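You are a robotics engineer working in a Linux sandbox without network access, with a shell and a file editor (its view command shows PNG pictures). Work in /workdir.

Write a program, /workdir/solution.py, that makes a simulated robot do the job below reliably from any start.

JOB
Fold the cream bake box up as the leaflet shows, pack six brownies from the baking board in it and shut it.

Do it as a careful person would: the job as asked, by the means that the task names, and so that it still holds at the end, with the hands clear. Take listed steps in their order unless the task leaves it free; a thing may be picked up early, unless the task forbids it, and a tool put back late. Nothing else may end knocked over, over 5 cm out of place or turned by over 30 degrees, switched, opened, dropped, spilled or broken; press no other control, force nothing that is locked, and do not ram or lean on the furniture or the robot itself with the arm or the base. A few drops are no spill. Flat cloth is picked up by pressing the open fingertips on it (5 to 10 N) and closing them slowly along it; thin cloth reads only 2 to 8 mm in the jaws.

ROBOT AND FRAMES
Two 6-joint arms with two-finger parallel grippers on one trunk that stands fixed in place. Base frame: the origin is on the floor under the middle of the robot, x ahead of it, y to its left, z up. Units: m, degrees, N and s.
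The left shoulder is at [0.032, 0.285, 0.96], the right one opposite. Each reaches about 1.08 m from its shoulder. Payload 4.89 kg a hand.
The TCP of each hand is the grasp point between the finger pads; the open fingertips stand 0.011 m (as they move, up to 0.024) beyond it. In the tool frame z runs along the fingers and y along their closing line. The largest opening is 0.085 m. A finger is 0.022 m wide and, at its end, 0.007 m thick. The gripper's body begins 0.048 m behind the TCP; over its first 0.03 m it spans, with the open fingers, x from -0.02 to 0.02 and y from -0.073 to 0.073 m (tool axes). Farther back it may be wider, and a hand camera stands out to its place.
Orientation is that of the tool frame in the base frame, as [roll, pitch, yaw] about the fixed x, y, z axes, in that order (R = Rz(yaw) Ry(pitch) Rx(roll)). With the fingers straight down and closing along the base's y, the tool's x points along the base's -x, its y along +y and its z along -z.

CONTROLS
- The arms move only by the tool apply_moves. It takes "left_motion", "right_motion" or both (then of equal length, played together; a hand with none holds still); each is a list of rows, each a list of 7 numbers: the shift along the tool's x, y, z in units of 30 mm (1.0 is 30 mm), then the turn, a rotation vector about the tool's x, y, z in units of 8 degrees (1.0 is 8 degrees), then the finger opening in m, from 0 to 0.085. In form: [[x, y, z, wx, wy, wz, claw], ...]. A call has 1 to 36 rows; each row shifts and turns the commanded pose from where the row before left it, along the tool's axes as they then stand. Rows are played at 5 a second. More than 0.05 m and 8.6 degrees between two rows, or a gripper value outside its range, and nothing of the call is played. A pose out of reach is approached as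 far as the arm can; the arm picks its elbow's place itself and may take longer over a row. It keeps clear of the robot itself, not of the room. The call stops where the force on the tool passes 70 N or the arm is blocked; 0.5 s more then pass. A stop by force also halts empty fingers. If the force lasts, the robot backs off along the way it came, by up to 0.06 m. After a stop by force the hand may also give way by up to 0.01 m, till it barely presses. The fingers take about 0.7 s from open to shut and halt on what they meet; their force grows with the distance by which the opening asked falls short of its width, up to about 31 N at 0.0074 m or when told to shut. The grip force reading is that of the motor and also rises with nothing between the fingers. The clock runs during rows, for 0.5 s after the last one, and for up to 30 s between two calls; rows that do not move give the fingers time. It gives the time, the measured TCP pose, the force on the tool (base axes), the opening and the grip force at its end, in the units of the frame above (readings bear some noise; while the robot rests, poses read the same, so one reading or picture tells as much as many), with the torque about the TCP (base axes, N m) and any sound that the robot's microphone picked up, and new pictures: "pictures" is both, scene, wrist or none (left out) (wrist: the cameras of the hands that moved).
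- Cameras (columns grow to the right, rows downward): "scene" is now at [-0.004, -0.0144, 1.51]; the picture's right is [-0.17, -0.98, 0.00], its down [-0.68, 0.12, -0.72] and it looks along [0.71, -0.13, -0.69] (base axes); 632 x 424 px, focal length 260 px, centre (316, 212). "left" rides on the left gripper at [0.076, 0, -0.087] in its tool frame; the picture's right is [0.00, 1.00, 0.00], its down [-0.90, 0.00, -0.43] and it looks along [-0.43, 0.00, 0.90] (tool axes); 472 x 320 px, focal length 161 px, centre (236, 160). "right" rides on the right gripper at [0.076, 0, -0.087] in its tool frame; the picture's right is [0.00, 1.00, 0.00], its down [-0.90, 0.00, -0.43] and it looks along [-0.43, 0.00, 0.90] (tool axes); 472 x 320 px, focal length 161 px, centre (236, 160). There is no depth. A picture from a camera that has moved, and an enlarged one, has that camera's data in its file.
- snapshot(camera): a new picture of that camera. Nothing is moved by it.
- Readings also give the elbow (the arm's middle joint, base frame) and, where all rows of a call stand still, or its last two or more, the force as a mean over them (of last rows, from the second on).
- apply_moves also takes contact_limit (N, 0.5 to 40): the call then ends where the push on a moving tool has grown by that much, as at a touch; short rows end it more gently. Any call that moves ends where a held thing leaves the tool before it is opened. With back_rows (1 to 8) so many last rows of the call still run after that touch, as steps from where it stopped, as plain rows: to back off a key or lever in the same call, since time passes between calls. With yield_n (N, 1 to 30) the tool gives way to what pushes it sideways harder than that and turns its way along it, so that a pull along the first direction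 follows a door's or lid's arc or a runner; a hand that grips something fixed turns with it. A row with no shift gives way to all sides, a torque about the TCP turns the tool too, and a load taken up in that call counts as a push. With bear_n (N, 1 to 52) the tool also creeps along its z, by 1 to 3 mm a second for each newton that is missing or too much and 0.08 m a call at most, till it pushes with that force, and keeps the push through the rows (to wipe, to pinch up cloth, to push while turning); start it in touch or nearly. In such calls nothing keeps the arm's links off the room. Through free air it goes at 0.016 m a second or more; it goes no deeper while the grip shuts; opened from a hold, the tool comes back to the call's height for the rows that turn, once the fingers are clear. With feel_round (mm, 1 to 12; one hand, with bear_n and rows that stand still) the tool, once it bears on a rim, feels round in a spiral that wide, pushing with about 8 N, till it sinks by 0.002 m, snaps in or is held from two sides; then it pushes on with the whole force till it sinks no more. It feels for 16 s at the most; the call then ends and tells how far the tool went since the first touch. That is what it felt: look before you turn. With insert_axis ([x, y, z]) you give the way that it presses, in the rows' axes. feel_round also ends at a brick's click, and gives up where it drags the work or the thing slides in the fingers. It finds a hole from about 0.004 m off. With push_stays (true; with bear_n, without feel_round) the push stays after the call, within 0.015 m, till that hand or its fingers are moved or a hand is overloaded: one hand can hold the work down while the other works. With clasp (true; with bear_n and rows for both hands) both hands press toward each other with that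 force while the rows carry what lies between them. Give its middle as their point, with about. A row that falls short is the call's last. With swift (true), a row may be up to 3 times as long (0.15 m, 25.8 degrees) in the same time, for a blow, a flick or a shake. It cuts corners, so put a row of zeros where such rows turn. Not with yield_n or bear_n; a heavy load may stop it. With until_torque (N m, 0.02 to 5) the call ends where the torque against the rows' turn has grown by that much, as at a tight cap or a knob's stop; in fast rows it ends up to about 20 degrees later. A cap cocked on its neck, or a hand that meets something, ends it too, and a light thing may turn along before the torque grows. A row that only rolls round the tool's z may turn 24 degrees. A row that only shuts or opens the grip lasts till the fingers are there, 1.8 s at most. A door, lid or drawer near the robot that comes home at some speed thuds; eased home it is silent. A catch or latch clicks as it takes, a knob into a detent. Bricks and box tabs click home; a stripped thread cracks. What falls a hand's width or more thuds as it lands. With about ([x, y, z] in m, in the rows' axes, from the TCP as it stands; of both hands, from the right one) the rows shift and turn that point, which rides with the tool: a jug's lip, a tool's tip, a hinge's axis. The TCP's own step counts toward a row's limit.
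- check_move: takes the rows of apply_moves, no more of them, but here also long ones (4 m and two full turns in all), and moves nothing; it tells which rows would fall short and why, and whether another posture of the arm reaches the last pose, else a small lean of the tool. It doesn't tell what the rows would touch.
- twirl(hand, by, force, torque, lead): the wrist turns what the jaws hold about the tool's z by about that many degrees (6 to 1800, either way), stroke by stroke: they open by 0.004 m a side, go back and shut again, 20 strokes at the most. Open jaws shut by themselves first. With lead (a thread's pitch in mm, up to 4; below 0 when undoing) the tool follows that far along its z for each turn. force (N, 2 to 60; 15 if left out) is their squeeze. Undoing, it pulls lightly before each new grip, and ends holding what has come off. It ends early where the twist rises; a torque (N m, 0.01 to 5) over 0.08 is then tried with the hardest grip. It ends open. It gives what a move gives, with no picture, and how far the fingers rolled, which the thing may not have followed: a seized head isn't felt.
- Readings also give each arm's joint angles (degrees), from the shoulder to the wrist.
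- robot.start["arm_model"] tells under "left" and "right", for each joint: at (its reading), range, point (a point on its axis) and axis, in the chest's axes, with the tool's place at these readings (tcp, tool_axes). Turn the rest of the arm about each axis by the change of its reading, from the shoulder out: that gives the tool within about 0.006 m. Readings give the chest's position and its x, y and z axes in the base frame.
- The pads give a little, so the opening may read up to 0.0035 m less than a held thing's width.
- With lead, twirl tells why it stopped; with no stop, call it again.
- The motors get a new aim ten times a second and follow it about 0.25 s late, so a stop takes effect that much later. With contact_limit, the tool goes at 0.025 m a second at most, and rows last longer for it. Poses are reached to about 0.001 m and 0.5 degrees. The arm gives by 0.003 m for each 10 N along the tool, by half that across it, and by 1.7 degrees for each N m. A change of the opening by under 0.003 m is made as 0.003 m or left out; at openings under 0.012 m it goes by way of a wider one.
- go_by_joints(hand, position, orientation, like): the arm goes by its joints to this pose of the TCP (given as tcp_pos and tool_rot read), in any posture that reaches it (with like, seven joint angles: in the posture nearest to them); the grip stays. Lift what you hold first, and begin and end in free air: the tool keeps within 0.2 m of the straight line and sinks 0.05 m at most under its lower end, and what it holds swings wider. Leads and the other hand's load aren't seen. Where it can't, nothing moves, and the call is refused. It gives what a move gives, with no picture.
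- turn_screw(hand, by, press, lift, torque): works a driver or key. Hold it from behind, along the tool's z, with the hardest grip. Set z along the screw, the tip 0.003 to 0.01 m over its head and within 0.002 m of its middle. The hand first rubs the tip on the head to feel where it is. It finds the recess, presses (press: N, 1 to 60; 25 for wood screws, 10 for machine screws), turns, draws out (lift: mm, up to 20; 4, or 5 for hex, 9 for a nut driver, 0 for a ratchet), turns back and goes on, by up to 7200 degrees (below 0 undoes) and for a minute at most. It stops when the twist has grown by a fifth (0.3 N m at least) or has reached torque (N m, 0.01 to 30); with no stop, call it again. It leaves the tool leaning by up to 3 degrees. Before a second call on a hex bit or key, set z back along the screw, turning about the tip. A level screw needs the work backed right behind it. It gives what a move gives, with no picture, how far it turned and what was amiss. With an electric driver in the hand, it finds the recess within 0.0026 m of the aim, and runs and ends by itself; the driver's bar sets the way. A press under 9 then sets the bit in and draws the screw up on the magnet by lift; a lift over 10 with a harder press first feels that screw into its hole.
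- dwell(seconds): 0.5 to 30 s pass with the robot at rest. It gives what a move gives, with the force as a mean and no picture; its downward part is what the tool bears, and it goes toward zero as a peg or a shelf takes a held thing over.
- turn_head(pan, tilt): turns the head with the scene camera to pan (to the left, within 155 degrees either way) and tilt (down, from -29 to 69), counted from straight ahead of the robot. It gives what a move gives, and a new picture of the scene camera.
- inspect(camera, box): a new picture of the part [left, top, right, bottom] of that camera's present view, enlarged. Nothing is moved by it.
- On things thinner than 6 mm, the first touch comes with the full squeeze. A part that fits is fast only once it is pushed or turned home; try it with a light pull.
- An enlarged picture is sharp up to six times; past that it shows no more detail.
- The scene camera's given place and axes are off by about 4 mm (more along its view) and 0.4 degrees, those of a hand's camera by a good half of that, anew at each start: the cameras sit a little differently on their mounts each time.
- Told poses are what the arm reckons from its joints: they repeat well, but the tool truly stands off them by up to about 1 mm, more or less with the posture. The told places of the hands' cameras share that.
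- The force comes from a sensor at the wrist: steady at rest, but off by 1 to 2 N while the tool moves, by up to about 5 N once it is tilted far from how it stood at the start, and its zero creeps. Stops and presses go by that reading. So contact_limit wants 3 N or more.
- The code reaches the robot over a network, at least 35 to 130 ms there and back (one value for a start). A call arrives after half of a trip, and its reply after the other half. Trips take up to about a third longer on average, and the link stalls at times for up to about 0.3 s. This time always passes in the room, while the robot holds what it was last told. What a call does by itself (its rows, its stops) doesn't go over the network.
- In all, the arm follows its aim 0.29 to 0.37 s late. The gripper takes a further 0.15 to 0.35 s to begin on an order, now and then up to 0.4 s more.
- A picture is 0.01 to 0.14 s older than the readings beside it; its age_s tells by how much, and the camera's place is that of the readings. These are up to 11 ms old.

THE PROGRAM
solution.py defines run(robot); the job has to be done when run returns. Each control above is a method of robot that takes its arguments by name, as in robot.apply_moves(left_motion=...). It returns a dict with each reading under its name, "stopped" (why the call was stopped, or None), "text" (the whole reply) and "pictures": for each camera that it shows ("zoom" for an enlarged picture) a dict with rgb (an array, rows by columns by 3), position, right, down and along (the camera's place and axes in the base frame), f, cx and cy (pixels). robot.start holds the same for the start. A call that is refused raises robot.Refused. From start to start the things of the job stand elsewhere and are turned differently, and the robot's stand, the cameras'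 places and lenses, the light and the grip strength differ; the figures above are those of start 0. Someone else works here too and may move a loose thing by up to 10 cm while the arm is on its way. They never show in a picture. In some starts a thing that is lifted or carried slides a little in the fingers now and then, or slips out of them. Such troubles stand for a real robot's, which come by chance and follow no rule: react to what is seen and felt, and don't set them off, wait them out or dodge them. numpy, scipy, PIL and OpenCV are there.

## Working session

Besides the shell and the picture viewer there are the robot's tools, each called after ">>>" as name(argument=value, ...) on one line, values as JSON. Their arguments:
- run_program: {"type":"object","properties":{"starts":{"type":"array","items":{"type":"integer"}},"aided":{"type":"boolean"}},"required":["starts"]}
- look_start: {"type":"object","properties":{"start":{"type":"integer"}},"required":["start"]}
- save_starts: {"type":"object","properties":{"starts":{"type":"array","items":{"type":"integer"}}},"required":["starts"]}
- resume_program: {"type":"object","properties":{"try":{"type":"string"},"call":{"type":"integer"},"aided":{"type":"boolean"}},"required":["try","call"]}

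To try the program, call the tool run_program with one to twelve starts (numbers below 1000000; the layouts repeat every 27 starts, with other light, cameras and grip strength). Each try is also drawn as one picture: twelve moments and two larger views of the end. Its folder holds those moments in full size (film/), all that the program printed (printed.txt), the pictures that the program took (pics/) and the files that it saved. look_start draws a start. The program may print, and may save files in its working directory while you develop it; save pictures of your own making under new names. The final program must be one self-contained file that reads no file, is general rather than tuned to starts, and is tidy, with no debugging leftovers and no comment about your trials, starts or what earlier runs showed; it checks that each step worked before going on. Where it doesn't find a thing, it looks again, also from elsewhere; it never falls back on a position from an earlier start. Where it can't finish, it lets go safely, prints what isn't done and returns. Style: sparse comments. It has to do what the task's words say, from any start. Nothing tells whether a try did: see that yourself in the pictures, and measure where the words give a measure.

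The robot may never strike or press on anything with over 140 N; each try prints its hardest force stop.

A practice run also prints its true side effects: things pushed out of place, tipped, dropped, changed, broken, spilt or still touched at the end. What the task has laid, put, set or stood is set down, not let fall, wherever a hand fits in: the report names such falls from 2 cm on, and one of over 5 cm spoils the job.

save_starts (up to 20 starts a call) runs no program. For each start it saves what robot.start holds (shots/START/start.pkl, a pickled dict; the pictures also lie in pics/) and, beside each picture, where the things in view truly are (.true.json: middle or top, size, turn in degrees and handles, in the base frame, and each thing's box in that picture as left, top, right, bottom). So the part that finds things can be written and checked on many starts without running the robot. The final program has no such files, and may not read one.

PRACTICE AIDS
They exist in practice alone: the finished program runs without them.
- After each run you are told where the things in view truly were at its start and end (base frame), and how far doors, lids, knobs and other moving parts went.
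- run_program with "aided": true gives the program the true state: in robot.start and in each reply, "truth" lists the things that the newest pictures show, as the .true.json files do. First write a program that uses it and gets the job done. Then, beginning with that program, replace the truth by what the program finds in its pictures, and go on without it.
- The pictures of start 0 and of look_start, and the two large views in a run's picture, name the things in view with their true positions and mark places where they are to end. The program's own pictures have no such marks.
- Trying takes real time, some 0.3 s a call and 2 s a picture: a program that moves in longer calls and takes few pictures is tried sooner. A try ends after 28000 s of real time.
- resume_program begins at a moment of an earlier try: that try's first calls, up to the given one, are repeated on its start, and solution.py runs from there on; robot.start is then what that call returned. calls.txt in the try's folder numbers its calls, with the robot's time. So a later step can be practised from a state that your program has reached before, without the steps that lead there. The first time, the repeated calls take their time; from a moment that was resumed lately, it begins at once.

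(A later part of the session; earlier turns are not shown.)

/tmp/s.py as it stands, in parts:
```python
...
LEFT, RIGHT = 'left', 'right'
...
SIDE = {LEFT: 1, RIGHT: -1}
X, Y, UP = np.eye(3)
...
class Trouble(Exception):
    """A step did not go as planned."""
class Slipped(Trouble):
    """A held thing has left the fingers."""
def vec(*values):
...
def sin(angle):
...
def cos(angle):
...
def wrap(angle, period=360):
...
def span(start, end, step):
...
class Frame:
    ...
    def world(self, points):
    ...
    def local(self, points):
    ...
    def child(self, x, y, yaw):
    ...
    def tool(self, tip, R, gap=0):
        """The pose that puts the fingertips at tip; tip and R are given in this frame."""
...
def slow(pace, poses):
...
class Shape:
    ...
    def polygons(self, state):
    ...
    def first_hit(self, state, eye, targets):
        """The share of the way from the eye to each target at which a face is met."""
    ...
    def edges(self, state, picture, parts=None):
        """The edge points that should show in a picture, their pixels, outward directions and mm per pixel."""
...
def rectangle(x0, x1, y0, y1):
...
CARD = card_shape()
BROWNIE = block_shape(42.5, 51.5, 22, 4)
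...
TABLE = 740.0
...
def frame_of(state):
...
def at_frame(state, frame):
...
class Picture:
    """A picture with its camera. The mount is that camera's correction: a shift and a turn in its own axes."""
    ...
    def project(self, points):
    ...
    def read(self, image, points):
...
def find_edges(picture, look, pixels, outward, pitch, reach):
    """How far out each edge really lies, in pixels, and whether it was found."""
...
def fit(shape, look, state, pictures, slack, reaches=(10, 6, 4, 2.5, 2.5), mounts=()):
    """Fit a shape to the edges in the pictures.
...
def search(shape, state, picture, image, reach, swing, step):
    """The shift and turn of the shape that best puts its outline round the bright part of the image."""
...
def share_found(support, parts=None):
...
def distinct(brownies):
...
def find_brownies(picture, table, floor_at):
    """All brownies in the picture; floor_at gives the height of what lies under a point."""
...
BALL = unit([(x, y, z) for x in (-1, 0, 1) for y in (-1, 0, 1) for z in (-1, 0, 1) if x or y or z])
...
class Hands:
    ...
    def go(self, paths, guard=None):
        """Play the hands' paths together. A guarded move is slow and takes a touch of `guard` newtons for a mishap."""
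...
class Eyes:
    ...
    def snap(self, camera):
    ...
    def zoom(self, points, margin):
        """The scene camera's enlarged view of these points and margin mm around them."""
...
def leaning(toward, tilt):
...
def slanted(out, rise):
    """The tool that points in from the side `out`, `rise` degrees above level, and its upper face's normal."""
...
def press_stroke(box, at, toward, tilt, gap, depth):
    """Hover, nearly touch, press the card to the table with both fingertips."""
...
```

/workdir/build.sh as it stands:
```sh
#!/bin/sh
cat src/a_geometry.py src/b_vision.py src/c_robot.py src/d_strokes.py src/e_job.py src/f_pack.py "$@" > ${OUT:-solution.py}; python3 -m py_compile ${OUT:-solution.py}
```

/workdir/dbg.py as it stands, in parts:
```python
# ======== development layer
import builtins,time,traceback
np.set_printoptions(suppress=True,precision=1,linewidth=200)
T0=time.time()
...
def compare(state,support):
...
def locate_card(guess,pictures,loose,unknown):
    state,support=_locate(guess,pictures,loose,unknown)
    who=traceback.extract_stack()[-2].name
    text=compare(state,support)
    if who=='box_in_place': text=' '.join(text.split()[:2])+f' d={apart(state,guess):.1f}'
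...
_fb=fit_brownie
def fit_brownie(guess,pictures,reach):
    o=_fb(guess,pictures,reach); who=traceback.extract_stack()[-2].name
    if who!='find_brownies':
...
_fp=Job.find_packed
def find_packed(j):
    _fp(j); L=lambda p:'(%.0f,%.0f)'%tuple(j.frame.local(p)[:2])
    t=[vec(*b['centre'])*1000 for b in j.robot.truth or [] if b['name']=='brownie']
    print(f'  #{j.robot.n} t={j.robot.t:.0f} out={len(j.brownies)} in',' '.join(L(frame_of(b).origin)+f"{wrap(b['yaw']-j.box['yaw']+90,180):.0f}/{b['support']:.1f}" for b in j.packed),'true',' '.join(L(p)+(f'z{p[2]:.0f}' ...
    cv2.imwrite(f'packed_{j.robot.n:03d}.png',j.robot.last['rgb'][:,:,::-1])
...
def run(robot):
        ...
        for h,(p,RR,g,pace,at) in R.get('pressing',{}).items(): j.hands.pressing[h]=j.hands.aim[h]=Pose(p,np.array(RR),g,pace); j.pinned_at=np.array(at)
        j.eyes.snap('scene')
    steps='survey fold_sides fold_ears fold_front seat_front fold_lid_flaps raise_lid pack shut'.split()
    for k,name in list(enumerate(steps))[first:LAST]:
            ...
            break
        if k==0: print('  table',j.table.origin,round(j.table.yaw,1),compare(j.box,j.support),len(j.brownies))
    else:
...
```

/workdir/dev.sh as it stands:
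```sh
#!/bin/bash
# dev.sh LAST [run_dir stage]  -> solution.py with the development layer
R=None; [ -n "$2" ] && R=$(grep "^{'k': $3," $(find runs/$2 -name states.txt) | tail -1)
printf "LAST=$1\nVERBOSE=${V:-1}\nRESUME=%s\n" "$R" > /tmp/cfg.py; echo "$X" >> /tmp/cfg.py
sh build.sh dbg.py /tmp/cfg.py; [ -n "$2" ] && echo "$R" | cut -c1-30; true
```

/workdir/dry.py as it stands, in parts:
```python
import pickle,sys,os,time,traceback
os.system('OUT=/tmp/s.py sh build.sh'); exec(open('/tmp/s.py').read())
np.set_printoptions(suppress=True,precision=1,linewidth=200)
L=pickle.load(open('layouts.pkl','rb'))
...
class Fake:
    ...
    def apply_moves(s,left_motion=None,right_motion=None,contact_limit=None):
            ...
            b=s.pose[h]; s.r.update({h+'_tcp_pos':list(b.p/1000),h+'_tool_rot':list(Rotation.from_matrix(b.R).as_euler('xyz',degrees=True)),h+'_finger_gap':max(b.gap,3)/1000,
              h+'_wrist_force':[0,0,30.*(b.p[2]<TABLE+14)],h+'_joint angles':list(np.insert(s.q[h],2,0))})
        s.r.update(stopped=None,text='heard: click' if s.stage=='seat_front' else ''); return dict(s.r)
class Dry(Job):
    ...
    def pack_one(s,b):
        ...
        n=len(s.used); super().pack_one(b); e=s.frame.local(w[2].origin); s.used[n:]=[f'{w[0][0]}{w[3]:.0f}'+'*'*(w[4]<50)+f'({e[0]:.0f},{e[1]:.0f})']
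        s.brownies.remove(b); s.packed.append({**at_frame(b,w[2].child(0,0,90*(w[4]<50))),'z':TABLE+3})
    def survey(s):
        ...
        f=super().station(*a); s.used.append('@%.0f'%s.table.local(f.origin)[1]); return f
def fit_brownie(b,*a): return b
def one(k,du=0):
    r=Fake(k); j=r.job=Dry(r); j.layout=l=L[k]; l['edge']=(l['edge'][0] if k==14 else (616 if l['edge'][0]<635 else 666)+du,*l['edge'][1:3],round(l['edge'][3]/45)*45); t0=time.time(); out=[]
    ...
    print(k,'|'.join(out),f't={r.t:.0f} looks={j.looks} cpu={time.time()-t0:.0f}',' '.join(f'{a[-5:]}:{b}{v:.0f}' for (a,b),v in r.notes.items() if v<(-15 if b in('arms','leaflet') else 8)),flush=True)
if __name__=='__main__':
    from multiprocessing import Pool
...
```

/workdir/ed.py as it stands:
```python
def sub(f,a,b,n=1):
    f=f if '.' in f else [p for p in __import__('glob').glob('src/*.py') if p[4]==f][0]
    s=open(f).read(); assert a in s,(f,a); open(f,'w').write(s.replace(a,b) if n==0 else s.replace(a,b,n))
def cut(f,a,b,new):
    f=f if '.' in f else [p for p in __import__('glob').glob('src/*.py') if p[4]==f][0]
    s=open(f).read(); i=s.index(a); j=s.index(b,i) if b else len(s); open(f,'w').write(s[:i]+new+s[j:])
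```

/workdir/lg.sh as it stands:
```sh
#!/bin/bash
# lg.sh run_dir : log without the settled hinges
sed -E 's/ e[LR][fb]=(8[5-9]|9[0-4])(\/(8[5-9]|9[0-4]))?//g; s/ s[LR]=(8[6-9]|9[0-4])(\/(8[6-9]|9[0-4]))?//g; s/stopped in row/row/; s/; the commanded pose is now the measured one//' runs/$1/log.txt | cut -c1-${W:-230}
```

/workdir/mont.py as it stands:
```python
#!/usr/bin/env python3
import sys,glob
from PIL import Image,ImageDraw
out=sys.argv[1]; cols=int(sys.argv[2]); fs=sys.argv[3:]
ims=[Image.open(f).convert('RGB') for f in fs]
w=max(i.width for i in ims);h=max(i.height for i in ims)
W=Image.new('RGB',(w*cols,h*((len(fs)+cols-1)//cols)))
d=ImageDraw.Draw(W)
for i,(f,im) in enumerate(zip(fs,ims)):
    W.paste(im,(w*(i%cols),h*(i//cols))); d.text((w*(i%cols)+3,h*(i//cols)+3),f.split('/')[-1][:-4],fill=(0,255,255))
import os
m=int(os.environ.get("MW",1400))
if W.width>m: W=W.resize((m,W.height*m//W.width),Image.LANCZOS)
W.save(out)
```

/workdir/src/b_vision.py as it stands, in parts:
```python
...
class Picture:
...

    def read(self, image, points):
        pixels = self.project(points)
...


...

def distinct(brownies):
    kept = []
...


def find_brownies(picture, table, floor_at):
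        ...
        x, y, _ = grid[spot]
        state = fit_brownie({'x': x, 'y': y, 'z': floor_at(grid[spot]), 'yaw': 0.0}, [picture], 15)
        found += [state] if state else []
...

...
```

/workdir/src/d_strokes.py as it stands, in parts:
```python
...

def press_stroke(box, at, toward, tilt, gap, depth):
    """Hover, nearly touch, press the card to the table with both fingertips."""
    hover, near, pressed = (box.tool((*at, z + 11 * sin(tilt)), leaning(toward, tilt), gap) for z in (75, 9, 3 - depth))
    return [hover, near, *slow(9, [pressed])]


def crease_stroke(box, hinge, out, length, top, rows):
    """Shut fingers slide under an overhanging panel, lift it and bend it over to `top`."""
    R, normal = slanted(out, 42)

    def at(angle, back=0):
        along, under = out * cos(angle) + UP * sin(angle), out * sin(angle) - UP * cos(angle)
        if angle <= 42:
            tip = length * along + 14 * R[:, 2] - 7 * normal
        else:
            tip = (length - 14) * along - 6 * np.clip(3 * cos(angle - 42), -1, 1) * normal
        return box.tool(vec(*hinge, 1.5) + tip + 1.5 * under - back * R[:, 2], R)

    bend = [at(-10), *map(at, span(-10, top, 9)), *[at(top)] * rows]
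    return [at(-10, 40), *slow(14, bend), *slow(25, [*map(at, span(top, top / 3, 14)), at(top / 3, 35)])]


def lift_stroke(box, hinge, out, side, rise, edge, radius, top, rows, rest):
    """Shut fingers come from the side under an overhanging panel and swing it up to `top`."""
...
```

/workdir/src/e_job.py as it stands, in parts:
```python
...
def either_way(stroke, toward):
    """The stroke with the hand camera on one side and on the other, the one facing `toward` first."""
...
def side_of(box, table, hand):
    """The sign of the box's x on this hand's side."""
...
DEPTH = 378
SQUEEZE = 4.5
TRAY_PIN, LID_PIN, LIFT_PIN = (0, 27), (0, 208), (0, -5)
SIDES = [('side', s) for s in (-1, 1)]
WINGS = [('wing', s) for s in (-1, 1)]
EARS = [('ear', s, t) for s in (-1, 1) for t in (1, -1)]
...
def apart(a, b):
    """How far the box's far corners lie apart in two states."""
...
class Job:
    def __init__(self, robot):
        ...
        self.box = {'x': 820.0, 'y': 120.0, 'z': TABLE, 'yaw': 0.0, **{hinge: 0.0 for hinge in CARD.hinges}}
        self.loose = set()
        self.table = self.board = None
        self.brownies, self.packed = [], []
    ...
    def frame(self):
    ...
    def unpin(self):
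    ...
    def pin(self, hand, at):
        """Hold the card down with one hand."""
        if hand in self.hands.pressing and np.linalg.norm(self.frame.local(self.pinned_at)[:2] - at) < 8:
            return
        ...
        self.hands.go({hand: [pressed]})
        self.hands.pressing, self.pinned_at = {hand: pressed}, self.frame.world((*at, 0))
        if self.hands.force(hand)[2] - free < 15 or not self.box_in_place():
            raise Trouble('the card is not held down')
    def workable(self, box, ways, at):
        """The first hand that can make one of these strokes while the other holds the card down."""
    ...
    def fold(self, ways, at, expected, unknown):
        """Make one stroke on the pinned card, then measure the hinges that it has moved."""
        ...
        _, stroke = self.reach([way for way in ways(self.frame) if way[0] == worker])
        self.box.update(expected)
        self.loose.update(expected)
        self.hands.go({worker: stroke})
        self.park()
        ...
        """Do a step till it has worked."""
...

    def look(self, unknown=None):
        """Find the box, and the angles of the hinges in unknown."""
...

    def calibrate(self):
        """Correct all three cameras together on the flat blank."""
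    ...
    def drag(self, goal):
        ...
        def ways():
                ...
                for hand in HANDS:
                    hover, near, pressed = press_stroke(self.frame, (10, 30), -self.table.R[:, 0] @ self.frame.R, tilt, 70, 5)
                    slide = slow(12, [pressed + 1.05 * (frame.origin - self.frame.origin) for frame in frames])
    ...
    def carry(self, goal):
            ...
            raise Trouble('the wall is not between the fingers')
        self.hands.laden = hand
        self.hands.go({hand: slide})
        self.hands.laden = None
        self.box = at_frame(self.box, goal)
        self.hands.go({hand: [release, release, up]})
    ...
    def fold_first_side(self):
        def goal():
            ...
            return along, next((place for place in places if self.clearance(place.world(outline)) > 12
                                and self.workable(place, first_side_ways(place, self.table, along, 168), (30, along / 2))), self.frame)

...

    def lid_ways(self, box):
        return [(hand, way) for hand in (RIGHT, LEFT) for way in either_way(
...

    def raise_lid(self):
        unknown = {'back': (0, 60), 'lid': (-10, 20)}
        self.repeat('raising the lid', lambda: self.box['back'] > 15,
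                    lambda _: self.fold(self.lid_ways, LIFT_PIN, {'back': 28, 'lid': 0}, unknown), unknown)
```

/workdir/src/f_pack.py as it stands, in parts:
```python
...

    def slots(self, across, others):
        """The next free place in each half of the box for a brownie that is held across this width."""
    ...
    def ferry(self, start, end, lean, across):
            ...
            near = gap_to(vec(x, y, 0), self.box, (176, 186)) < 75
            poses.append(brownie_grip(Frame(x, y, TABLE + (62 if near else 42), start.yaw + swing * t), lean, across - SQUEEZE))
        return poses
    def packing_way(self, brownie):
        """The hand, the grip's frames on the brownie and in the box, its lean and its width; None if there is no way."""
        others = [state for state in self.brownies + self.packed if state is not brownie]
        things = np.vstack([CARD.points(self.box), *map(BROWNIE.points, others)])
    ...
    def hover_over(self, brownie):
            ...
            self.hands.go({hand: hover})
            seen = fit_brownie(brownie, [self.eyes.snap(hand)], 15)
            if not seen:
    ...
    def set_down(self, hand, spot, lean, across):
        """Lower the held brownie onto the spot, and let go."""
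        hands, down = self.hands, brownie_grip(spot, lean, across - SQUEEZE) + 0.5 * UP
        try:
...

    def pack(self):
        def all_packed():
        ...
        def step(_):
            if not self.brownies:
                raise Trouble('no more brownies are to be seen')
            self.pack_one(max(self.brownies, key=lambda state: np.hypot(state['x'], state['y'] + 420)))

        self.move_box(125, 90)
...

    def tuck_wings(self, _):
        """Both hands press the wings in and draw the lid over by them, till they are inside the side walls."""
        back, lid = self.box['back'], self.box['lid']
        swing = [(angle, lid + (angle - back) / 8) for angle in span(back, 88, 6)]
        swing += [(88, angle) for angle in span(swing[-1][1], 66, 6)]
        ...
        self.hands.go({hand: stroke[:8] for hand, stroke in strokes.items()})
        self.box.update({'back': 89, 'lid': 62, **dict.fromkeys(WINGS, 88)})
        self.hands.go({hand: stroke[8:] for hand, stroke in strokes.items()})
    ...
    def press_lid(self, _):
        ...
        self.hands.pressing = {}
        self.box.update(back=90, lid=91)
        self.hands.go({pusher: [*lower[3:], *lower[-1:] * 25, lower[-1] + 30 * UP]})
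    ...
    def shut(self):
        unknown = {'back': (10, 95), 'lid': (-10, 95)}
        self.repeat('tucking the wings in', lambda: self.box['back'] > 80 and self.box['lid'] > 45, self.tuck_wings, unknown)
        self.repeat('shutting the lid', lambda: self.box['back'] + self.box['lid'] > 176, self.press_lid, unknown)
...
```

```bash
cd /workdir; bash lg.sh 036_start2
```

```text
== 6 raise_lid #212 t=0 real=1
   #213 ! row 2 (right hand): left
  #218 t=508 here e=(2.5,-0.9,0.1) sup=0.85/206 d=0.8
   #220 force {'l': [-4, -1, 25]}
  #221 t=514 here e=(2.4,-0.9,0.0) sup=0.87/194 d=0.8
  #227 t=539 look e=(2.6,-1.1,0.2) sup=0.88/191 back=22/22 lid=-1/-1 flap=91 wL=40 wR=39/39
== 7 pack #227 t=539 real=70
   #228 ! row 2 (left hand): left
  #236 t=556 here e=(2.5,-1.6,0.2) sup=0.85/213 d=0.5
  #242 t=570 look  sup=0.88/232 back=21 lid=-1 flap=90 wL=39 wR=39
  #246 t=571 out=6 in  true 
  #251 hover_over d=(0.3,-2.9,0) sup=0.94 err=(2.7,-0.5,z0,0)
   #254 ! row 2 (right hand): left
  #257 pack_one d=(1.8,3.0,-0) sup=0.68 err=(3.1,2.6,z-1,-0)
  #258 t=591 here e=(2.3,-1.5,-0.0) sup=0.87/200 d=0.3
  #265 t=603 out=5 in (35,-52)0/1.0 true (33,-49)
  #270 hover_over d=(0.3,-2.7,0) sup=0.94 err=(3.1,-0.6,z0,1)
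   #273 ! row 2 (right hand): left
  #276 pack_one d=(0.5,-2.6,-0) sup=0.72 err=(3.8,-1.0,z-2,-0)
  #277 t=624 here e=(2.3,-1.4,-0.0) sup=0.86/202 d=0.3
  #284 t=636 out=4 in (36,-52)1/1.0 (-31,-51)0/1.0 true (34,-49) (-33,-48)
  #289 hover_over d=(0.9,-3.3,-2) sup=0.91 err=(3.1,-0.6,z0,-0)
  #294 pack_one d=(-2.1,0.8,-89) sup=0.51 err=(2.2,1.3,z7,-89)
  #295 t=655 here e=(2.2,-1.0,0.0) sup=0.92/174 d=0.7
   #297 ! row 6 (right hand): the force on the tool changed by as much as was asked; the commanded pose now lies on the row's line, as far along as the tool got
  #302 t=667 out=3 in (-31,-51)-0/0.9 (34,-0)1/0.9 (36,-51)1/0.8 true (34,-49) (-33,-48) (32,3)
  #307 hover_over d=(-0.1,-3.1,1) sup=0.96 err=(3.7,-1.1,z0,1)
  #312 pack_one d=(-1.9,3.9,1) sup=0.54 err=(1.4,5.4,z2,1)
  #313 t=686 here e=(2.3,-1.3,-0.0) sup=0.91/183 d=0.5
   #315 ! row 6 (right hand): the force on the tool changed by as much as was asked; the commanded pose now lies on the row's line, as far along as the tool got
  #320 t=697 out=2 in (36,-0)-0/0.9 (-31,-50)-0/0.9 (-31,-1)0/0.9 (36,-51)0/0.7 true (34,-49) (-33,-48) (34,3) (-33,2)
  #325 hover_over d=(0.5,-2.7,0) sup=0.98 err=(3.0,-1.0,z0,1)
  #330 pack_one d=(-0.1,3.2,-0) sup=0.85 err=(4.3,2.7,z-1,-0)
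  #331 t=715 here e=(2.4,-1.3,0.0) sup=0.90/187 d=0.3
  #338 t=727 out=1 in (-31,-50)-0/0.9 (36,-0)-1/0.9 (36,-51)0/0.8 (-31,-7)0/0.7 (-26,48)89/0.7 true (34,-49) (-33,-48) (34,3) (-33,2) (-32,55)
packing: there is no way to take a brownie into the box; trying again
  #340 t=730 look  sup=0.89/233 back=21 lid=-1 flap=90 wL=39 wR=38
  #344 t=732 out=1 in (36,0)-1/0.9 (-31,-49)-0/0.9 (-31,-5)0/0.8 (36,-51)0/0.7 (-30,52)-0/0.6 true (34,-49) (-33,-48) (34,3) (-33,2) (-32,55)
packing: there is no way to take a brownie into the box; trying again
  #346 t=735 look  sup=0.89/233 back=21 lid=-1 flap=90 wL=39 wR=38
  #350 t=737 out=1 in (-31,-49)-0/0.9 (36,0)-1/0.8 (-31,-6)1/0.8 (36,-50)0/0.8 (-26,49)89/0.7 true (34,-49) (-33,-48) (34,3) (-33,2) (-32,55)
packing: there is no way to take a brownie into the box; trying again
  #352 t=740 look  sup=0.89/233 back=21 lid=-1 flap=90 wL=39 wR=38
  #356 t=742 out=1 in (36,0)-1/0.9 (-31,-49)-0/0.9 (36,-50)0/0.8 (-31,-6)0/0.8 (-30,52)-0/0.6 true (34,-49) (-33,-48) (34,3) (-33,2) (-32,55)
packing: there is no way to take a brownie into the box; trying again
  #358 t=745 look  sup=0.89/233 back=21 lid=-1 flap=90 wL=39 wR=38
  #362 t=746 out=1 in (36,0)-1/0.9 (-31,-49)-0/0.9 (36,-50)0/0.8 (-31,-5)0/0.8 (-26,49)89/0.7 true (34,-49) (-33,-48) (34,3) (-33,2) (-32,55)
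packing: there is no way to take a brownie into the box; trying again
  #364 t=750 look  sup=0.89/233 back=21 lid=-1 flap=90 wL=39 wR=38
  #368 t=751 out=1 in (36,0)-1/0.9 (-31,-49)-0/0.9 (36,-50)0/0.8 (-31,23)-2/0.7 true (34,-49) (-33,-48) (34,3) (-33,2) (-32,55)
  #373 hover_over d=(0.4,-3.2,0) sup=0.76 err=(3.6,-0.2,z0,1)
   #376 ! row 2 (right hand): left
  #379 pack_one d=(0.4,-1.6,-1) sup=0.88 err=(3.0,-1.1,z-1,-1)
  #380 t=772 here e=(2.3,-1.2,0.1) sup=0.99/162 d=0.8
  #387 t=783 out=0 in (-31,-49)-0/0.9 (36,-7)-1/0.8 (36,-50)0/0.8 (-31,-6)-0/0.8 (-33,52)1/0.6 (29,50)-88/0.6 true (34,-49) (-33,-48) (34,3) (-33,2) (-36,55) (32,56)
== 8 shut #387 t=783 real=425
  #392 t=794 here e=(2.3,-1.8,0.2) sup=0.89/233 d=0.1
   #393 force {'l': [0, 6, -4]}
  #397 t=811 look  sup=0.21/163 back=89 lid=80 flap=90 wL=88 wR=88
  #400 t=813 look  sup=0.13/231 back=90 lid=42 flap=90 wL=88 wR=88
  #402 t=813 look  sup=0.09/204 back=89 lid=52 flap=90 wL=88 wR=88
  #407 t=823 look  sup=0.19/336 back=87 lid=60 flap=90 wL=88 wR=88
  #412 t=834 look  sup=0.13/255 back=88 lid=31 flap=90 wL=88 wR=88
tucking the wings in: the box is not to be seen; trying again
  #414 t=836 look  sup=0.33/83 back=58 lid=95 flap=90 wL=88 wR=88
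  #417 t=838 look  sup=0.06/165 back=56 lid=-2 flap=90 wL=88 wR=88
  #419 t=838 look  sup=0.20/199 back=48 lid=67 flap=90 wL=88 wR=88
  #424 t=850 look  sup=0.07/325 back=88 lid=95 flap=90 wL=88 wR=88
  #429 t=862 look  sup=0.11/294 back=88 lid=92 flap=90 wL=88 wR=88
STOP shut Trouble('the box is not to be seen')
== end #429 t=862 real=576
```

```bash
cd /workdir; cd runs/036_start2; python3 ../../mont.py ../../pics/m.png 3 fb_251.png fb_294.png fb_312.png packed_320.png packed_338.png packed_387.png; ls film
```

```text
00_495s.png
01_529s.png
02_571s.png
03_603s.png
04_635s.png
05_667s.png
06_727s.png
07_737s.png
08_746s.png
09_751s.png
10_814s.png
11_863s.png
```

View /workdir/pics/m.png

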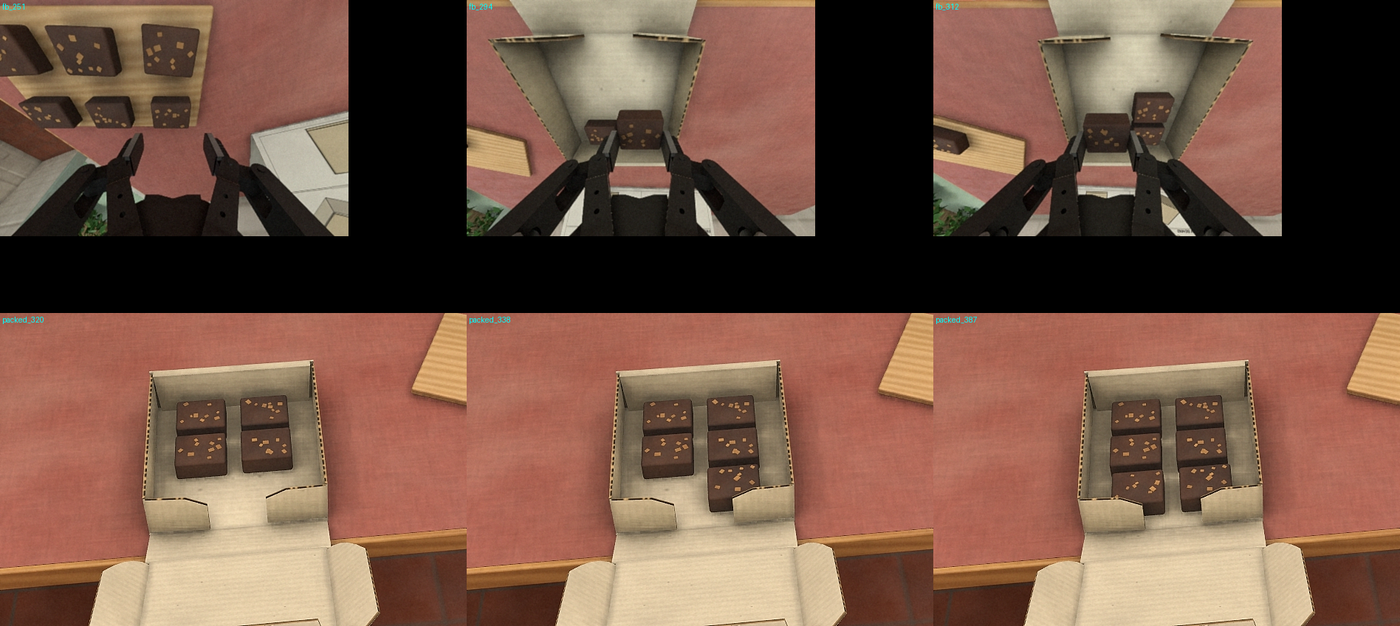

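```bash
cd /workdir; ls runs/032_start14/pics | sed -n '1,12p' | tr '\n' ' '; cat > ov.py <<'E'
# ov.py run n [n...] : overlay of the fitted card on the picture of call n
import sys,os,pickle,json,glob
os.system('OUT=/tmp/s.py sh build.sh'); exec(open('/tmp/s.py').read())
def load(run,n):
    D=[d for d in pickle.load(open(f'runs/{run}/dump.pkl','rb')) if d['n']==n][-1]
    f=[p for p in glob.glob(f'runs/{run}/pics/*.png') if int(os.path.basename(p).split('_')[0])==n-D.get('off',0)][0]
    data=json.load(open(f[:-4]+'.json')); data['rgb']=cv2.imread(f)[:,:,::-1]
    return D,data,Picture(data,D['mounts']['scene'],D['solids'])
def draw(data,pic,state):
    im=cv2.resize(data['rgb'][:,:,::-1],None,fx=1.5,fy=1.5)
    ch,px,out,pitch=CARD.edges(state,pic); off,found=find_edges(pic,card_look,px,out,pitch,2.5)
    for p,f in zip(px,found): cv2.circle(im,tuple(((p+.5)*1.5).astype(int).tolist()),2,(0,200,0) if f else (255,0,255),-1)
    return im
if __name__=='__main__':
    fs=[]
    for a in sys.argv[1:]:
        run,n=a.split(':'); D,data,pic=load(run,int(n)); fs.append(f'/tmp/ov{len(fs)}.png'); cv2.imwrite(fs[-1],draw(data,pic,D['state']))
    os.system('python3 mont.py pics/m.png 2 '+' '.join(fs))
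E
python3 ov.py 032_start14:97 032_start14:119 033_start2:211 2>&1 | tail -3; ls runs/033_start2/pics | head -12 | tr '\n' ' '
```

```text
000_left.json 000_left.png 000_right.json 000_right.png 000_scene.json 000_scene.png 002_scene.json 002_scene.png 003_zoom.json 003_zoom.png 007_left.json 007_left.png     f=[p for p in glob.glob(f'runs/{run}/pics/*.png') if int(os.path.basename(p).split('_')[0])==n-D.get('off',0)][0]
      ~~~~~~~~~~~~~~~~~~~~~~~~~~~~~~~~~~~~~~~~~~~~~~~~~~~~~~~~~~~~~~~~~~~~~~~~~~~~~~~~~~~~~~~~~~~~~~~~~~~~~~~~~~~~^^^
IndexError: list index out of range
202_zoom.json 202_zoom.png 203_scene.json 203_scene.png 206_scene.json 206_scene.png 207_zoom.json 207_zoom.png 210_zoom.json 210_zoom.png 217_zoom.json 217_zoom.png 
```

```bash
cd /workdir; ls runs/032_start14/pics | grep png | tr '\n' ' ' | cut -c1-700; echo; ls runs/033_start2/pics | grep png | tr '\n' ' '; echo;  grep -c . runs/033_start2/calls.txt; grep -n "inspect\|snapshot" runs/032_start14/calls.txt | sed -n '1,30p' | cut -d: -f2 | awk '{printf $1" "}'
```

```text
000_left.png 000_right.png 000_scene.png 002_scene.png 003_zoom.png 007_left.png 010_left.png 014_left.png 019_right.png 022_right.png 026_right.png 029_zoom.png 030_zoom.png 031_scene.png 032_zoom.png 034_scene.png 035_zoom.png 039_zoom.png 044_zoom.png 049_zoom.png 053_zoom.png 062_zoom.png 069_scene.png 070_zoom.png 074_zoom.png 081_zoom.png 086_zoom.png 090_zoom.png 099_zoom.png 106_zoom.png 109_zoom.png 115_zoom.png 122_zoom.png 124_zoom.png 125_zoom.png 132_zoom.png 135_zoom.png 141_zoom.png 147_zoom.png 155_zoom.png 159_zoom.png 162_zoom.png 170_zoom.png 174_zoom.png 178_zoom.png 186_zoom.png 190_zoom.png 193_zoom.png 200_zoom.png 

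202_zoom.png 203_scene.png 206_scene.png 207_zoom.png 210_zoom.png 217_zoom.png 221_zoom.png 224_zoom.png 231_zoom.png 236_zoom.png 243_zoom.png 246_zoom.png 252_zoom.png 258_zoom.png 261_zoom.png 269_zoom.png 275_zoom.png 279_zoom.png 286_zoom.png 293_zoom.png 296_zoom.png 304_zoom.png 310_zoom.png 313_zoom.png 320_zoom.png 
274
2 3 6 9 12 16 19 22 24 25 26 27 29 30 33 37 41 44 50 55 56 59 65 69 72 78 84 87 92 97 
```

```bash
cd /workdir; python3 - <<'E'
from ed import *
sub('ov.py',"""    f=[p for p in glob.glob(f'runs/{run}/pics/*.png') if int(os.path.basename(p).split('_')[0])==n-D.get('off',0)][0]
""","""    calls=[int(l.split()[0]) for l in open(f'runs/{run}/calls.txt') if 'inspect' in l or 'snapshot' in l]
    files=sorted([p for p in glob.glob(f'runs/{run}/pics/*.png') if '/000_' not in p],key=lambda p:int(os.path.basename(p).split('_')[0]))
    f=files[calls.index(n)-len(calls)]
""")
E
python3 ov.py 032_start14:97 032_start14:119 033_start2:211 032_start2:143 2>&1 | tail -3
```

```text
(no output)
```

View /workdir/pics/m.png

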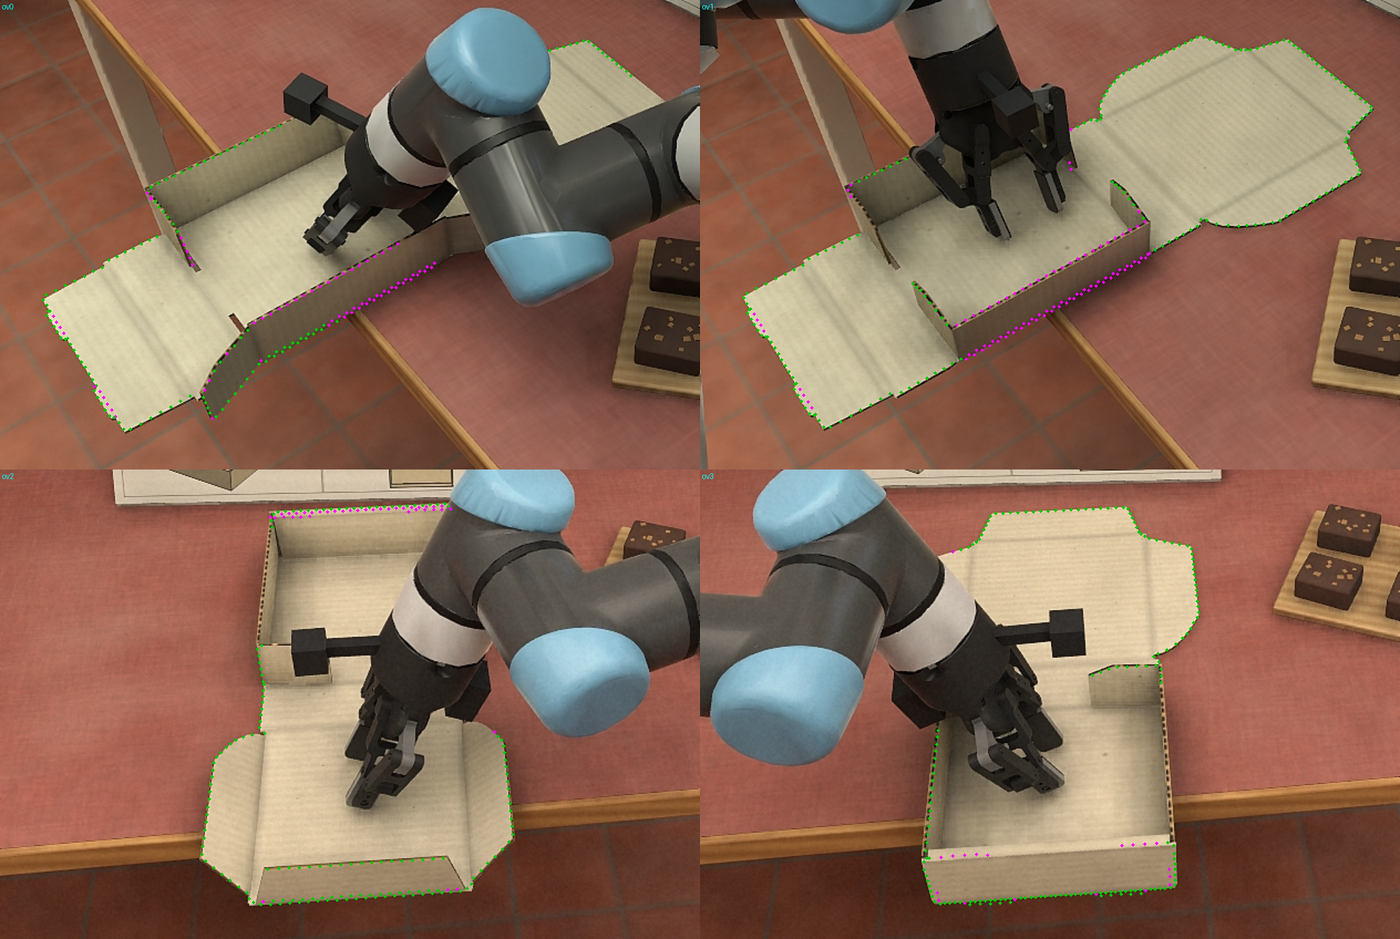

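```bash
cd /workdir; python3 - <<'E'
from ed import *
# strokes
cut('d','def press_stroke','def lift_stroke','''def press_stroke(box, at, toward, tilt, gap, depth):
    """Hover, nearly touch, press down on the card with both fingertips."""
    hover, near, pressed = (box.tool(at + UP * (z + 11 * sin(tilt)), leaning(toward, tilt), gap) for z in (72, 6, -depth))
    return [hover, near, *slow(9, [pressed])]


def crease_stroke(box, hinge, out, length, top, rows, rise=42, start=-10):
    """Shut fingers slide under an overhanging panel, lift it and bend it over to `top`."""
    R, normal = slanted(out, rise)

    def at(angle, back=0):
        along, under = out * cos(angle) + UP * sin(angle), out * sin(angle) - UP * cos(angle)
        if angle <= rise:
            tip = length * along + 14 * R[:, 2] - 7 * normal
        else:
            tip = (length - 14) * along - 6 * np.clip(3 * cos(angle - rise), -1, 1) * normal
        return box.tool(vec(*hinge, 1.5) + tip + 1.5 * under - back * R[:, 2], R)

    bend = [at(start), *map(at, span(start, top, 9)), *[at(top)] * rows]
    return [at(start, 40), *slow(14, bend), *slow(25, [*map(at, span(top, top / 3, 14)), at(top / 3, 35)])]


''')
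sub('e',"TRAY_PIN, LID_PIN, LIFT_PIN = (0, 27), (0, 208), (0, -5)","TRAY_PIN, LID_PIN, LIFT_PIN = (0, 27, 3), (0, 208, 3), (0, -5, 3)")
sub('e',"self.frame.local(self.pinned_at)[:2] - at","self.frame.local(self.pinned_at) - at")
sub('e',"self.frame.world((*at, 0))","self.frame.world(at)")
sub('e',"- free < 15","- free < 12")
sub('e',"(30, along / 2)","(30, along / 2, 3)",0)
sub('e',"press_stroke(self.frame, (10, 30),","press_stroke(self.frame, (10, 30, 3),")
sub('e',"""        self.box.update(expected)
        self.loose.update(expected)
""","""        self.expect(expected)
""")
sub('e',"        self.loose = set()\n","        self.loose, self.former = set(), {}\n")
cut('e','    def look(self','    def calibrate','''    def expect(self, angles):
        """Note where a stroke is to leave these hinges. The next look also allows for its having failed."""
        self.former = {hinge: self.box[hinge] for hinge in angles}
        self.box.update(angles)
        self.loose.update(angles)

    def find_box(self, guess, pictures, reach, unknown):
        if reach:
            guess = search(CARD, guess, pictures[0], pictures[0].cream, reach, 180 if reach > 200 else 40, max(10, reach / 15))
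            guess, _ = fit(CARD, card_look, guess, pictures, {'x': 30, 'y': 30, 'yaw': 10}, (20, 12, 6))
            pictures = [self.eyes.zoom(np.vstack(CARD.polygons(guess)), 30), *pictures[:-1]]
        return locate_card(guess, pictures, self.loose, unknown)

    def look(self, unknown=None):
        """Find the box, and the angles of the hinges in unknown."""
        guesses = [self.box, {**self.box, **self.former}] if self.former else [self.box]
        for pictures, reach in self.box_pictures():
            state, support = max((self.find_box(guess, pictures, reach, unknown or {}) for guess in guesses),
                                 key=lambda result: sum(result[1].values()) @ (-0.4, 1))
            if share_found(support) > 0.52:
                self.box, self.former = state, {}
                return
        raise Trouble('the box is not to be seen')

    def box_in_place(self):
        picture = self.eyes.zoom(np.vstack(CARD.polygons(self.box)), 30)
        state, support = locate_card(self.box, [picture], self.loose, {})
        return share_found(support) > 0.45 and apart(state, self.box) < 5

''')
cut('e','    def lid_ways','    def raise_lid','''    def lid_ways(self, box, hands=(RIGHT, LEFT), top=66, rises=(42, 55), start=-5):
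        return [(hand, way) for rise in rises for hand in hands for way in either_way(
            crease_stroke(box, (25 * side_of(box, self.table, hand), 91.5), Y, 223, top, 25, rise, start),
            SIDE[hand] * self.table.R[:, 1])]

''')
sub('e',"self.box['back'] > 15,","self.box['back'] + self.box['lid'] > 12,")
sub('e',"{'back': 28, 'lid': 0}","{'back': 22, 'lid': 0}")
# brownies
cut('b','def fit_brownie','def distinct','''def top_of(brownie):
    return frame_of(brownie).world([(x, y, 23) for x in range(-18, 19, 4) for y in range(-22, 23, 4)])


def settle_brownie(guess, picture, slack):
    """The brownie that lies almost as guessed, or None."""
    state, support = fit(BROWNIE, brownie_look, guess, [picture], slack, (7, 5, 3, 2.5))
    if picture.read(picture.brown, top_of(state)).mean() > 0.45 and share_found(support) > 0.3:
        return {**state, 'support': share_found(support)}


def fit_brownie(guess, picture, reach):
    """The brownie near the guess, or None."""
    rough = search(BROWNIE, guess, picture, picture.brown, reach, 90, 3)
    fits = [settle_brownie({**rough, 'yaw': rough['yaw'] + extra}, picture, {'x': 10, 'y': 10, 'yaw': 20}) for extra in (0, 90)]
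    return max(filter(None, fits), key=lambda state: state['support'], default=None)


''')
sub('b',"'yaw': 0.0}, [picture], 15)","'yaw': 0.0}, picture, 15)")
sub('b','''    def read(self, image, points):''','''    def strike_out(self, brownie):
        """Take a known brownie out of the brown image."""
        corners = (np.vstack(BROWNIE.polygons(brownie))[:, None] + BALL * 5).reshape(-1, 3)
        cv2.fillConvexPoly(self.brown, cv2.convexHull(self.project(corners).astype(np.int32)), 0)

    def read(self, image, points):''')
cut('f','    def find_packed','    def slots','''    def in_box(self):
        return [at_frame(PACKED, self.frame.child(*place)) for place in self.packed]

    def find_packed(self):
        """Make sure of the brownies in the box, and find any that have strayed into it or beside it."""
        def shows(brownie):
            top = top_of(brownie)
            top = top[CARD.first_hit(self.box, picture.eye, top) > 1]
            return len(top) < 10 or picture.read(picture.brown, top).mean() > 0.45

        picture = self.eyes.zoom(self.frame.world([(x, y, 0) for x, y in rectangle(-90, 90, -90, 90)]), 90)
        self.packed = [place for place, brownie in zip(self.packed, self.in_box()) if shows(brownie)]
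        for brownie in self.in_box():
            picture.strike_out(brownie)
        for state in find_brownies(picture, self.table, self.floor_at):
            if state['z'] == PACKED['z']:
                self.packed.append((*self.frame.local(frame_of(state).origin)[:2], state['yaw'] - self.box['yaw']))
            else:
                self.brownies = distinct([*self.brownies, state])

''')
sub('e',"SQUEEZE = 4.5\n","SQUEEZE = 4.5\nPACKED = {'z': TABLE + 3}\nLOW, HIGH = TABLE + 42, TABLE + 67\n")
sub('f',"Frame(x, y, TABLE + (62 if near else 42),","Frame(x, y, HIGH if near else LOW,")
sub('f',"self.brownies + self.packed if","self.brownies + self.in_box() if")
sub('f',"fit_brownie(brownie, [self.eyes.snap(hand)], 15)","fit_brownie(brownie, self.eyes.snap(hand), 15)")
sub('f',"across - SQUEEZE) + 0.5 * UP","across - SQUEEZE) + 1.5 * UP")
sub('f',"        hands.laden = None\n        release","        release")
cut('f',"        hands.laden = hand\n","    def pack(self)",'''        guess = at_frame({'z': HIGH}, end.child(0, 0, 90 * (across < 50)))
        try:
            hands.go({hand: [*slow(12, path[:1]), *slow(30, path[1:])]})
            held = settle_brownie(guess, self.eyes.snap(hand), {'x': 5, 'y': 5, 'yaw': 1})
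            if not held:
                raise Slipped('the brownie is not in the fingers')
            if not self.box_in_place():
                raise Trouble('the box has been moved')
            slid = end.local(frame_of(held).origin)[0]
            spot = end.child(np.clip(slid, -2, 2) - slid, 0, 0)
            hands.go({hand: [path[-1] + (spot.origin - end.origin)]})
            self.set_down(hand, spot, lean, across)
        except Trouble as trouble:
            if not isinstance(trouble, Slipped):
                hands.go({hand: slow(30, path[::-1])})
                self.set_down(hand, start, lean, across)
            raise
        self.packed.append((*self.frame.local(end.origin)[:2], guess['yaw'] - self.box['yaw']))

''')
sub('f',"""            if not self.brownies:
                raise Trouble('no more brownies are to be seen')
            self.pack_one(max(self.brownies, key=lambda state: np.hypot(state['x'], state['y'] + 420)))
""","""            far_first = sorted(self.brownies, key=lambda state: -np.hypot(state['x'], state['y'] + 420))
            brownie = next(filter(self.packing_way, far_first), None)
            if not brownie:
                raise Trouble('no brownie that can be packed is to be seen')
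            self.pack_one(brownie)
""")
sub('f','''    def tuck_wings(self, _):''','''    def bend_back_wall(self, _):
        """Crease the back wall upright while the box is held down by a side wall."""
        def ways(hand):
            start = self.box['back'] + self.box['lid'] * 0.75 - 6
            return lambda box: self.lid_ways(box, [hand], 101, (55, 68), start)

        def rim(hand):
            return -86.5 * side_of(self.frame, self.table, hand), -45, 53

        hand = next((hand for hand in (RIGHT, LEFT) if self.workable(self.frame, ways(hand)(self.frame), rim(hand))), RIGHT)
        self.fold(ways(hand), rim(hand), {'back': 45, 'lid': 3}, {'back': (10, 75), 'lid': (-10, 30)})
        self.unpin()

    def tuck_wings(self, _):''')
sub('f',"swing = [(angle, lid + (angle - back) / 8) for angle in span(back, 88, 6)]","swing = [(angle, lid + (angle - back) / 8 + 0.7 * max(0, angle - max(back, 60))) for angle in span(back, 88, 4)]")
sub('f',"self.box.update({'back': 89, 'lid': 62, **dict.fromkeys(WINGS, 88)})","self.expect({'back': 89, 'lid': 62, **dict.fromkeys(WINGS, 88)})")
sub('f',"self.box.update(back=90, lid=91)","self.expect({'back': 90, 'lid': 91})")
sub('f',"""        self.repeat('tucking""","""        self.repeat('bending the back wall', lambda: self.box['back'] > 33, self.bend_back_wall, unknown)
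        self.repeat('tucking""")
# dev layer
sub('dbg.py',"def fit_brownie(guess,pictures,reach):\n    o=_fb(guess,pictures,reach); who","def fit_brownie(guess,picture,reach): return _told(_fb(guess,picture,reach),guess)\n_sb=settle_brownie\ndef settle_brownie(guess,picture,slack): return _told(_sb(guess,picture,slack),guess)\ndef _told(o,guess):\n    who")
sub('dbg.py',"who=traceback.extract_stack()[-2].name\n    if who!='find_brownies':","who=traceback.extract_stack()[-3].name\n    if who in('hover_over','pack_one'):")
sub('dbg.py',"""' '.join(L(frame_of(b).origin)+f"{wrap(b['yaw']-j.box['yaw']+90,180):.0f}/{b['support']:.1f}" for b in j.packed)""","""' '.join('(%.0f,%.0f)%.0f'%(x,y,wrap(a+90,180)) for x,y,a in j.packed)""")
sub('dbg.py',"compare(j.box,j.support)","j.frame.origin")
sub('dbg.py',"        j.eyes.snap('scene')\n","        j.packed=[tuple(p) if not isinstance(p,dict) else (*j.frame.local(frame_of(p).origin)[:2],p['yaw']-j.box['yaw']) for p in R.get('extra',{}).get('packed',[])]\n        j.eyes.snap('scene')\n")
sub('dbg.py',"import builtins,time,traceback","import builtins,time,traceback\nnp.set_printoptions(legacy='1.25')")
sub('dry.py',"s.packed.append({**at_frame(b,w[2].child(0,0,90*(w[4]<50))),'z':TABLE+3})","pass")
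sub('dry.py',"def fit_brownie(b,*a): return b","def fit_brownie(b,*a): return b\nsettle_brownie=fit_brownie")
E
grep "^{'k': 8" runs/036_start2/states.txt | grep -o "packed.*" | cut -c1-150; export OMP_NUM_THREADS=1;  python3 dry.py 14 10 17 2 2>&1 | grep -v "trying again" | cut -c1-330; X="TRACE=['back','lid','flap',*WINGS]; ROWS=12; TRACE_Z=.99" V=0 bash dev.sh 9 036_start2 8
```

```text
packed': [{'x': np.float64(791.3308212451938), 'y': np.float64(11.999865271159337), 'z': 743.0, 'yaw': np.float64(-0.015760035048648157), 'support': n
14 |l r3 l @200 l l r|r3 l l l r r|r3 l l1 l1|@180 l r|@160 l r3 l l r r3 l|r l2|@160 l l12(33,-53) r12(-32,-53) l12(32,-0) r12(-32,-1) l12(33,52) r12(-33,52)|r r r r FAIL shut: Trouble('bending the back wall did not work') t=646 looks=79 cpu=8 sides:leaflet-33 e_lid:leaflet-49
10 |l r l @60 l l r|r l l l r r|r r r|@20 l r1|@20 l17 l r r r l|l r|@20 l2 r12(33,-52) r12(-32,-53) r12(32,-0) r20(32,52) r12(-32,-1) r12(-32,51)|l l l l FAIL shut: Trouble('bending the back wall did not work') t=612 looks=75 cpu=11 
17 |l r1 l @120 l1 l r|r l l l r r|r r r|@60 l r1|@60 l2 l r r r l|l r|@40 l2 r20*(28,-49) r12*(-28,-49) r12(32,7) r12(-32,6) r12(32,58) r12(-32,57)|l l l l FAIL shut: Trouble('bending the back wall did not work') t=615 looks=75 cpu=8 
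2 |l r l @0 l l r|r l l l r r|r r r|@0 l r1|@0 l2 l r r r l|l r|@0 l2 r12(33,-52) r12(-32,-53) r12(32,-0) r12(-32,-1) r12(32,52) r12(-32,51)|l l l l FAIL shut: Trouble('bending the back wall did not work') t=607 looks=75 cpu=5 
{'k': 8, 'n': 387, 'box': {'x'
```

```bash
cd /workdir; sed -i 's/b.p\[2\]<TABLE+14/b.p[2]<TABLE+14 or s.stage=="shut" and b.p[2]<TABLE+64/' dry.py; export OMP_NUM_THREADS=1;  python3 dry.py 14 10 17 2 2>&1 | grep -v "trying again" | sed 's/.*|//' | cut -c1-330; X="TRACE=['back','lid','flap',*WINGS]; ROWS=12; TRACE_Z=.99" V=0 bash dev.sh 9 036_start2 8
```

```text
r l3 l r l r t=669 looks=78 cpu=8 sides:leaflet-33 e_lid:leaflet-49 shut:leaflet-34
l r l r r l2 t=645 looks=74 cpu=11 
l r l r r l t=639 looks=74 cpu=5 
l r l r r l2 t=647 looks=74 cpu=8 
{'k': 8, 'n': 387, 'box': {'x'
```

>>> resume_program(try="036_start2", call=387, aided=true)

```text
start 2: the program ran to its end; ended at 944 s after 120 calls; force stops 0; side effects: none; picture: runs/037_start2/film.png
truly, at the start (base frame, m): cream bake box middle [0.767, 0.048, 0.741], turned -14.0 degrees; brownie middle [0.909, -0.24, 0.761], turned 155.0 degrees; cream bake box inside top [0.768, 0.05, 0.743], turned -14.0 degrees; brownie middle [0.874, -0.315, 0.761], turned 155.0 degrees; brownie middle [0.77, -0.359, 0.761], turned 158.0 degrees; brownie middle [0.839, -0.39, 0.761], turned 155.0 degrees; brownie middle [0.805, -0.283, 0.761], turned 153.0 degrees; brownie middle [0.839, -0.208, 0.761], turned 151.0 degrees; cream bake box left side middle [0.659, 0.075, 0.741], turned to 0.0 degrees (shut 90.0, open 0.0); cream bake box left back ear middle [0.687, 0.189, 0.741], turned to 0.0 degrees (shut 90.0, open 0.0); cream bake box back wall middle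 [0.796, 0.162, 0.741], turned to -0.0 degrees (shut 90.0, open 0.0); cream bake box left front ear middle [0.63, -0.039, 0.741], turned to -0.0 degrees (shut 90.0, open 0.0); cream bake box left lid wing middle [0.725, 0.299, 0.741], turned to 0.0 degrees (shut 90.0, open 0.0); cream bake box lid middle [0.823, 0.271, 0.741], turned to 0.0 degrees (shut 90.0, open 0.0); cream bake box front wall middle [0.739, -0.065, 0.741], turned to -0.0 degrees (shut 90.0, open 0.0); cream bake box wall top middle [0.732, -0.093, 0.741], turned to -0.0 degrees (shut 90.0, open 0.0)
truly, at the end (base frame, m): cream bake box middle [0.762, 0.045, 0.741], turned 89.0 degrees; brownie middle [0.811, 0.081, 0.754], turned 179.0 degrees; cream bake box inside top [0.76, 0.045, 0.743], turned 89.0 degrees; brownie middle [0.808, 0.014, 0.754], turned 179.0 degrees; brownie middle [0.758, 0.082, 0.754], turned 180.0 degrees; brownie middle [0.757, 0.015, 0.754], turned 179.0 degrees; brownie middle [0.706, 0.014, 0.754], turned 178.0 degrees
truly, parts that move: cream bake box left side turns from 90 (shut) to 0 (open) degrees: 0 at the start, 0 to 89.6 on the way, 89.6 at the end; cream bake box left back ear turns from 90 (shut) to 0 (open) degrees: 0 at the start, 0 to 99.7 on the way, 89 at the end; cream bake box back wall turns from 90 (shut) to 0 (open) degrees: -0 at the start, -0 to 57.2 on the way, 41.4 at the end; cream bake box left front ear turns from 90 (shut) to 0 (open) degrees: -0 at the start, -0 to 89.6 on the way, 89.6 at the end; cream bake box left lid wing turns from 90 (shut) to 0 (open) degrees: 0 at the start, 0 to 43.3 on the way, 24.5 at the end; cream bake box lid turns from 90 (shut) to 0 (open) degrees: 0 at the start, -1.1 to 59 on the way, 32 at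 the end; cream bake box front wall turns from 90 (shut) to 0 (open) degrees: -0 at the start, -0 to 89.5 on the way, 89.5 at the end; cream bake box wall top turns from 90 (shut) to 0 (open) degrees: -0 at the start, -0 to 92.6 on the way, 92.3 at the end
```

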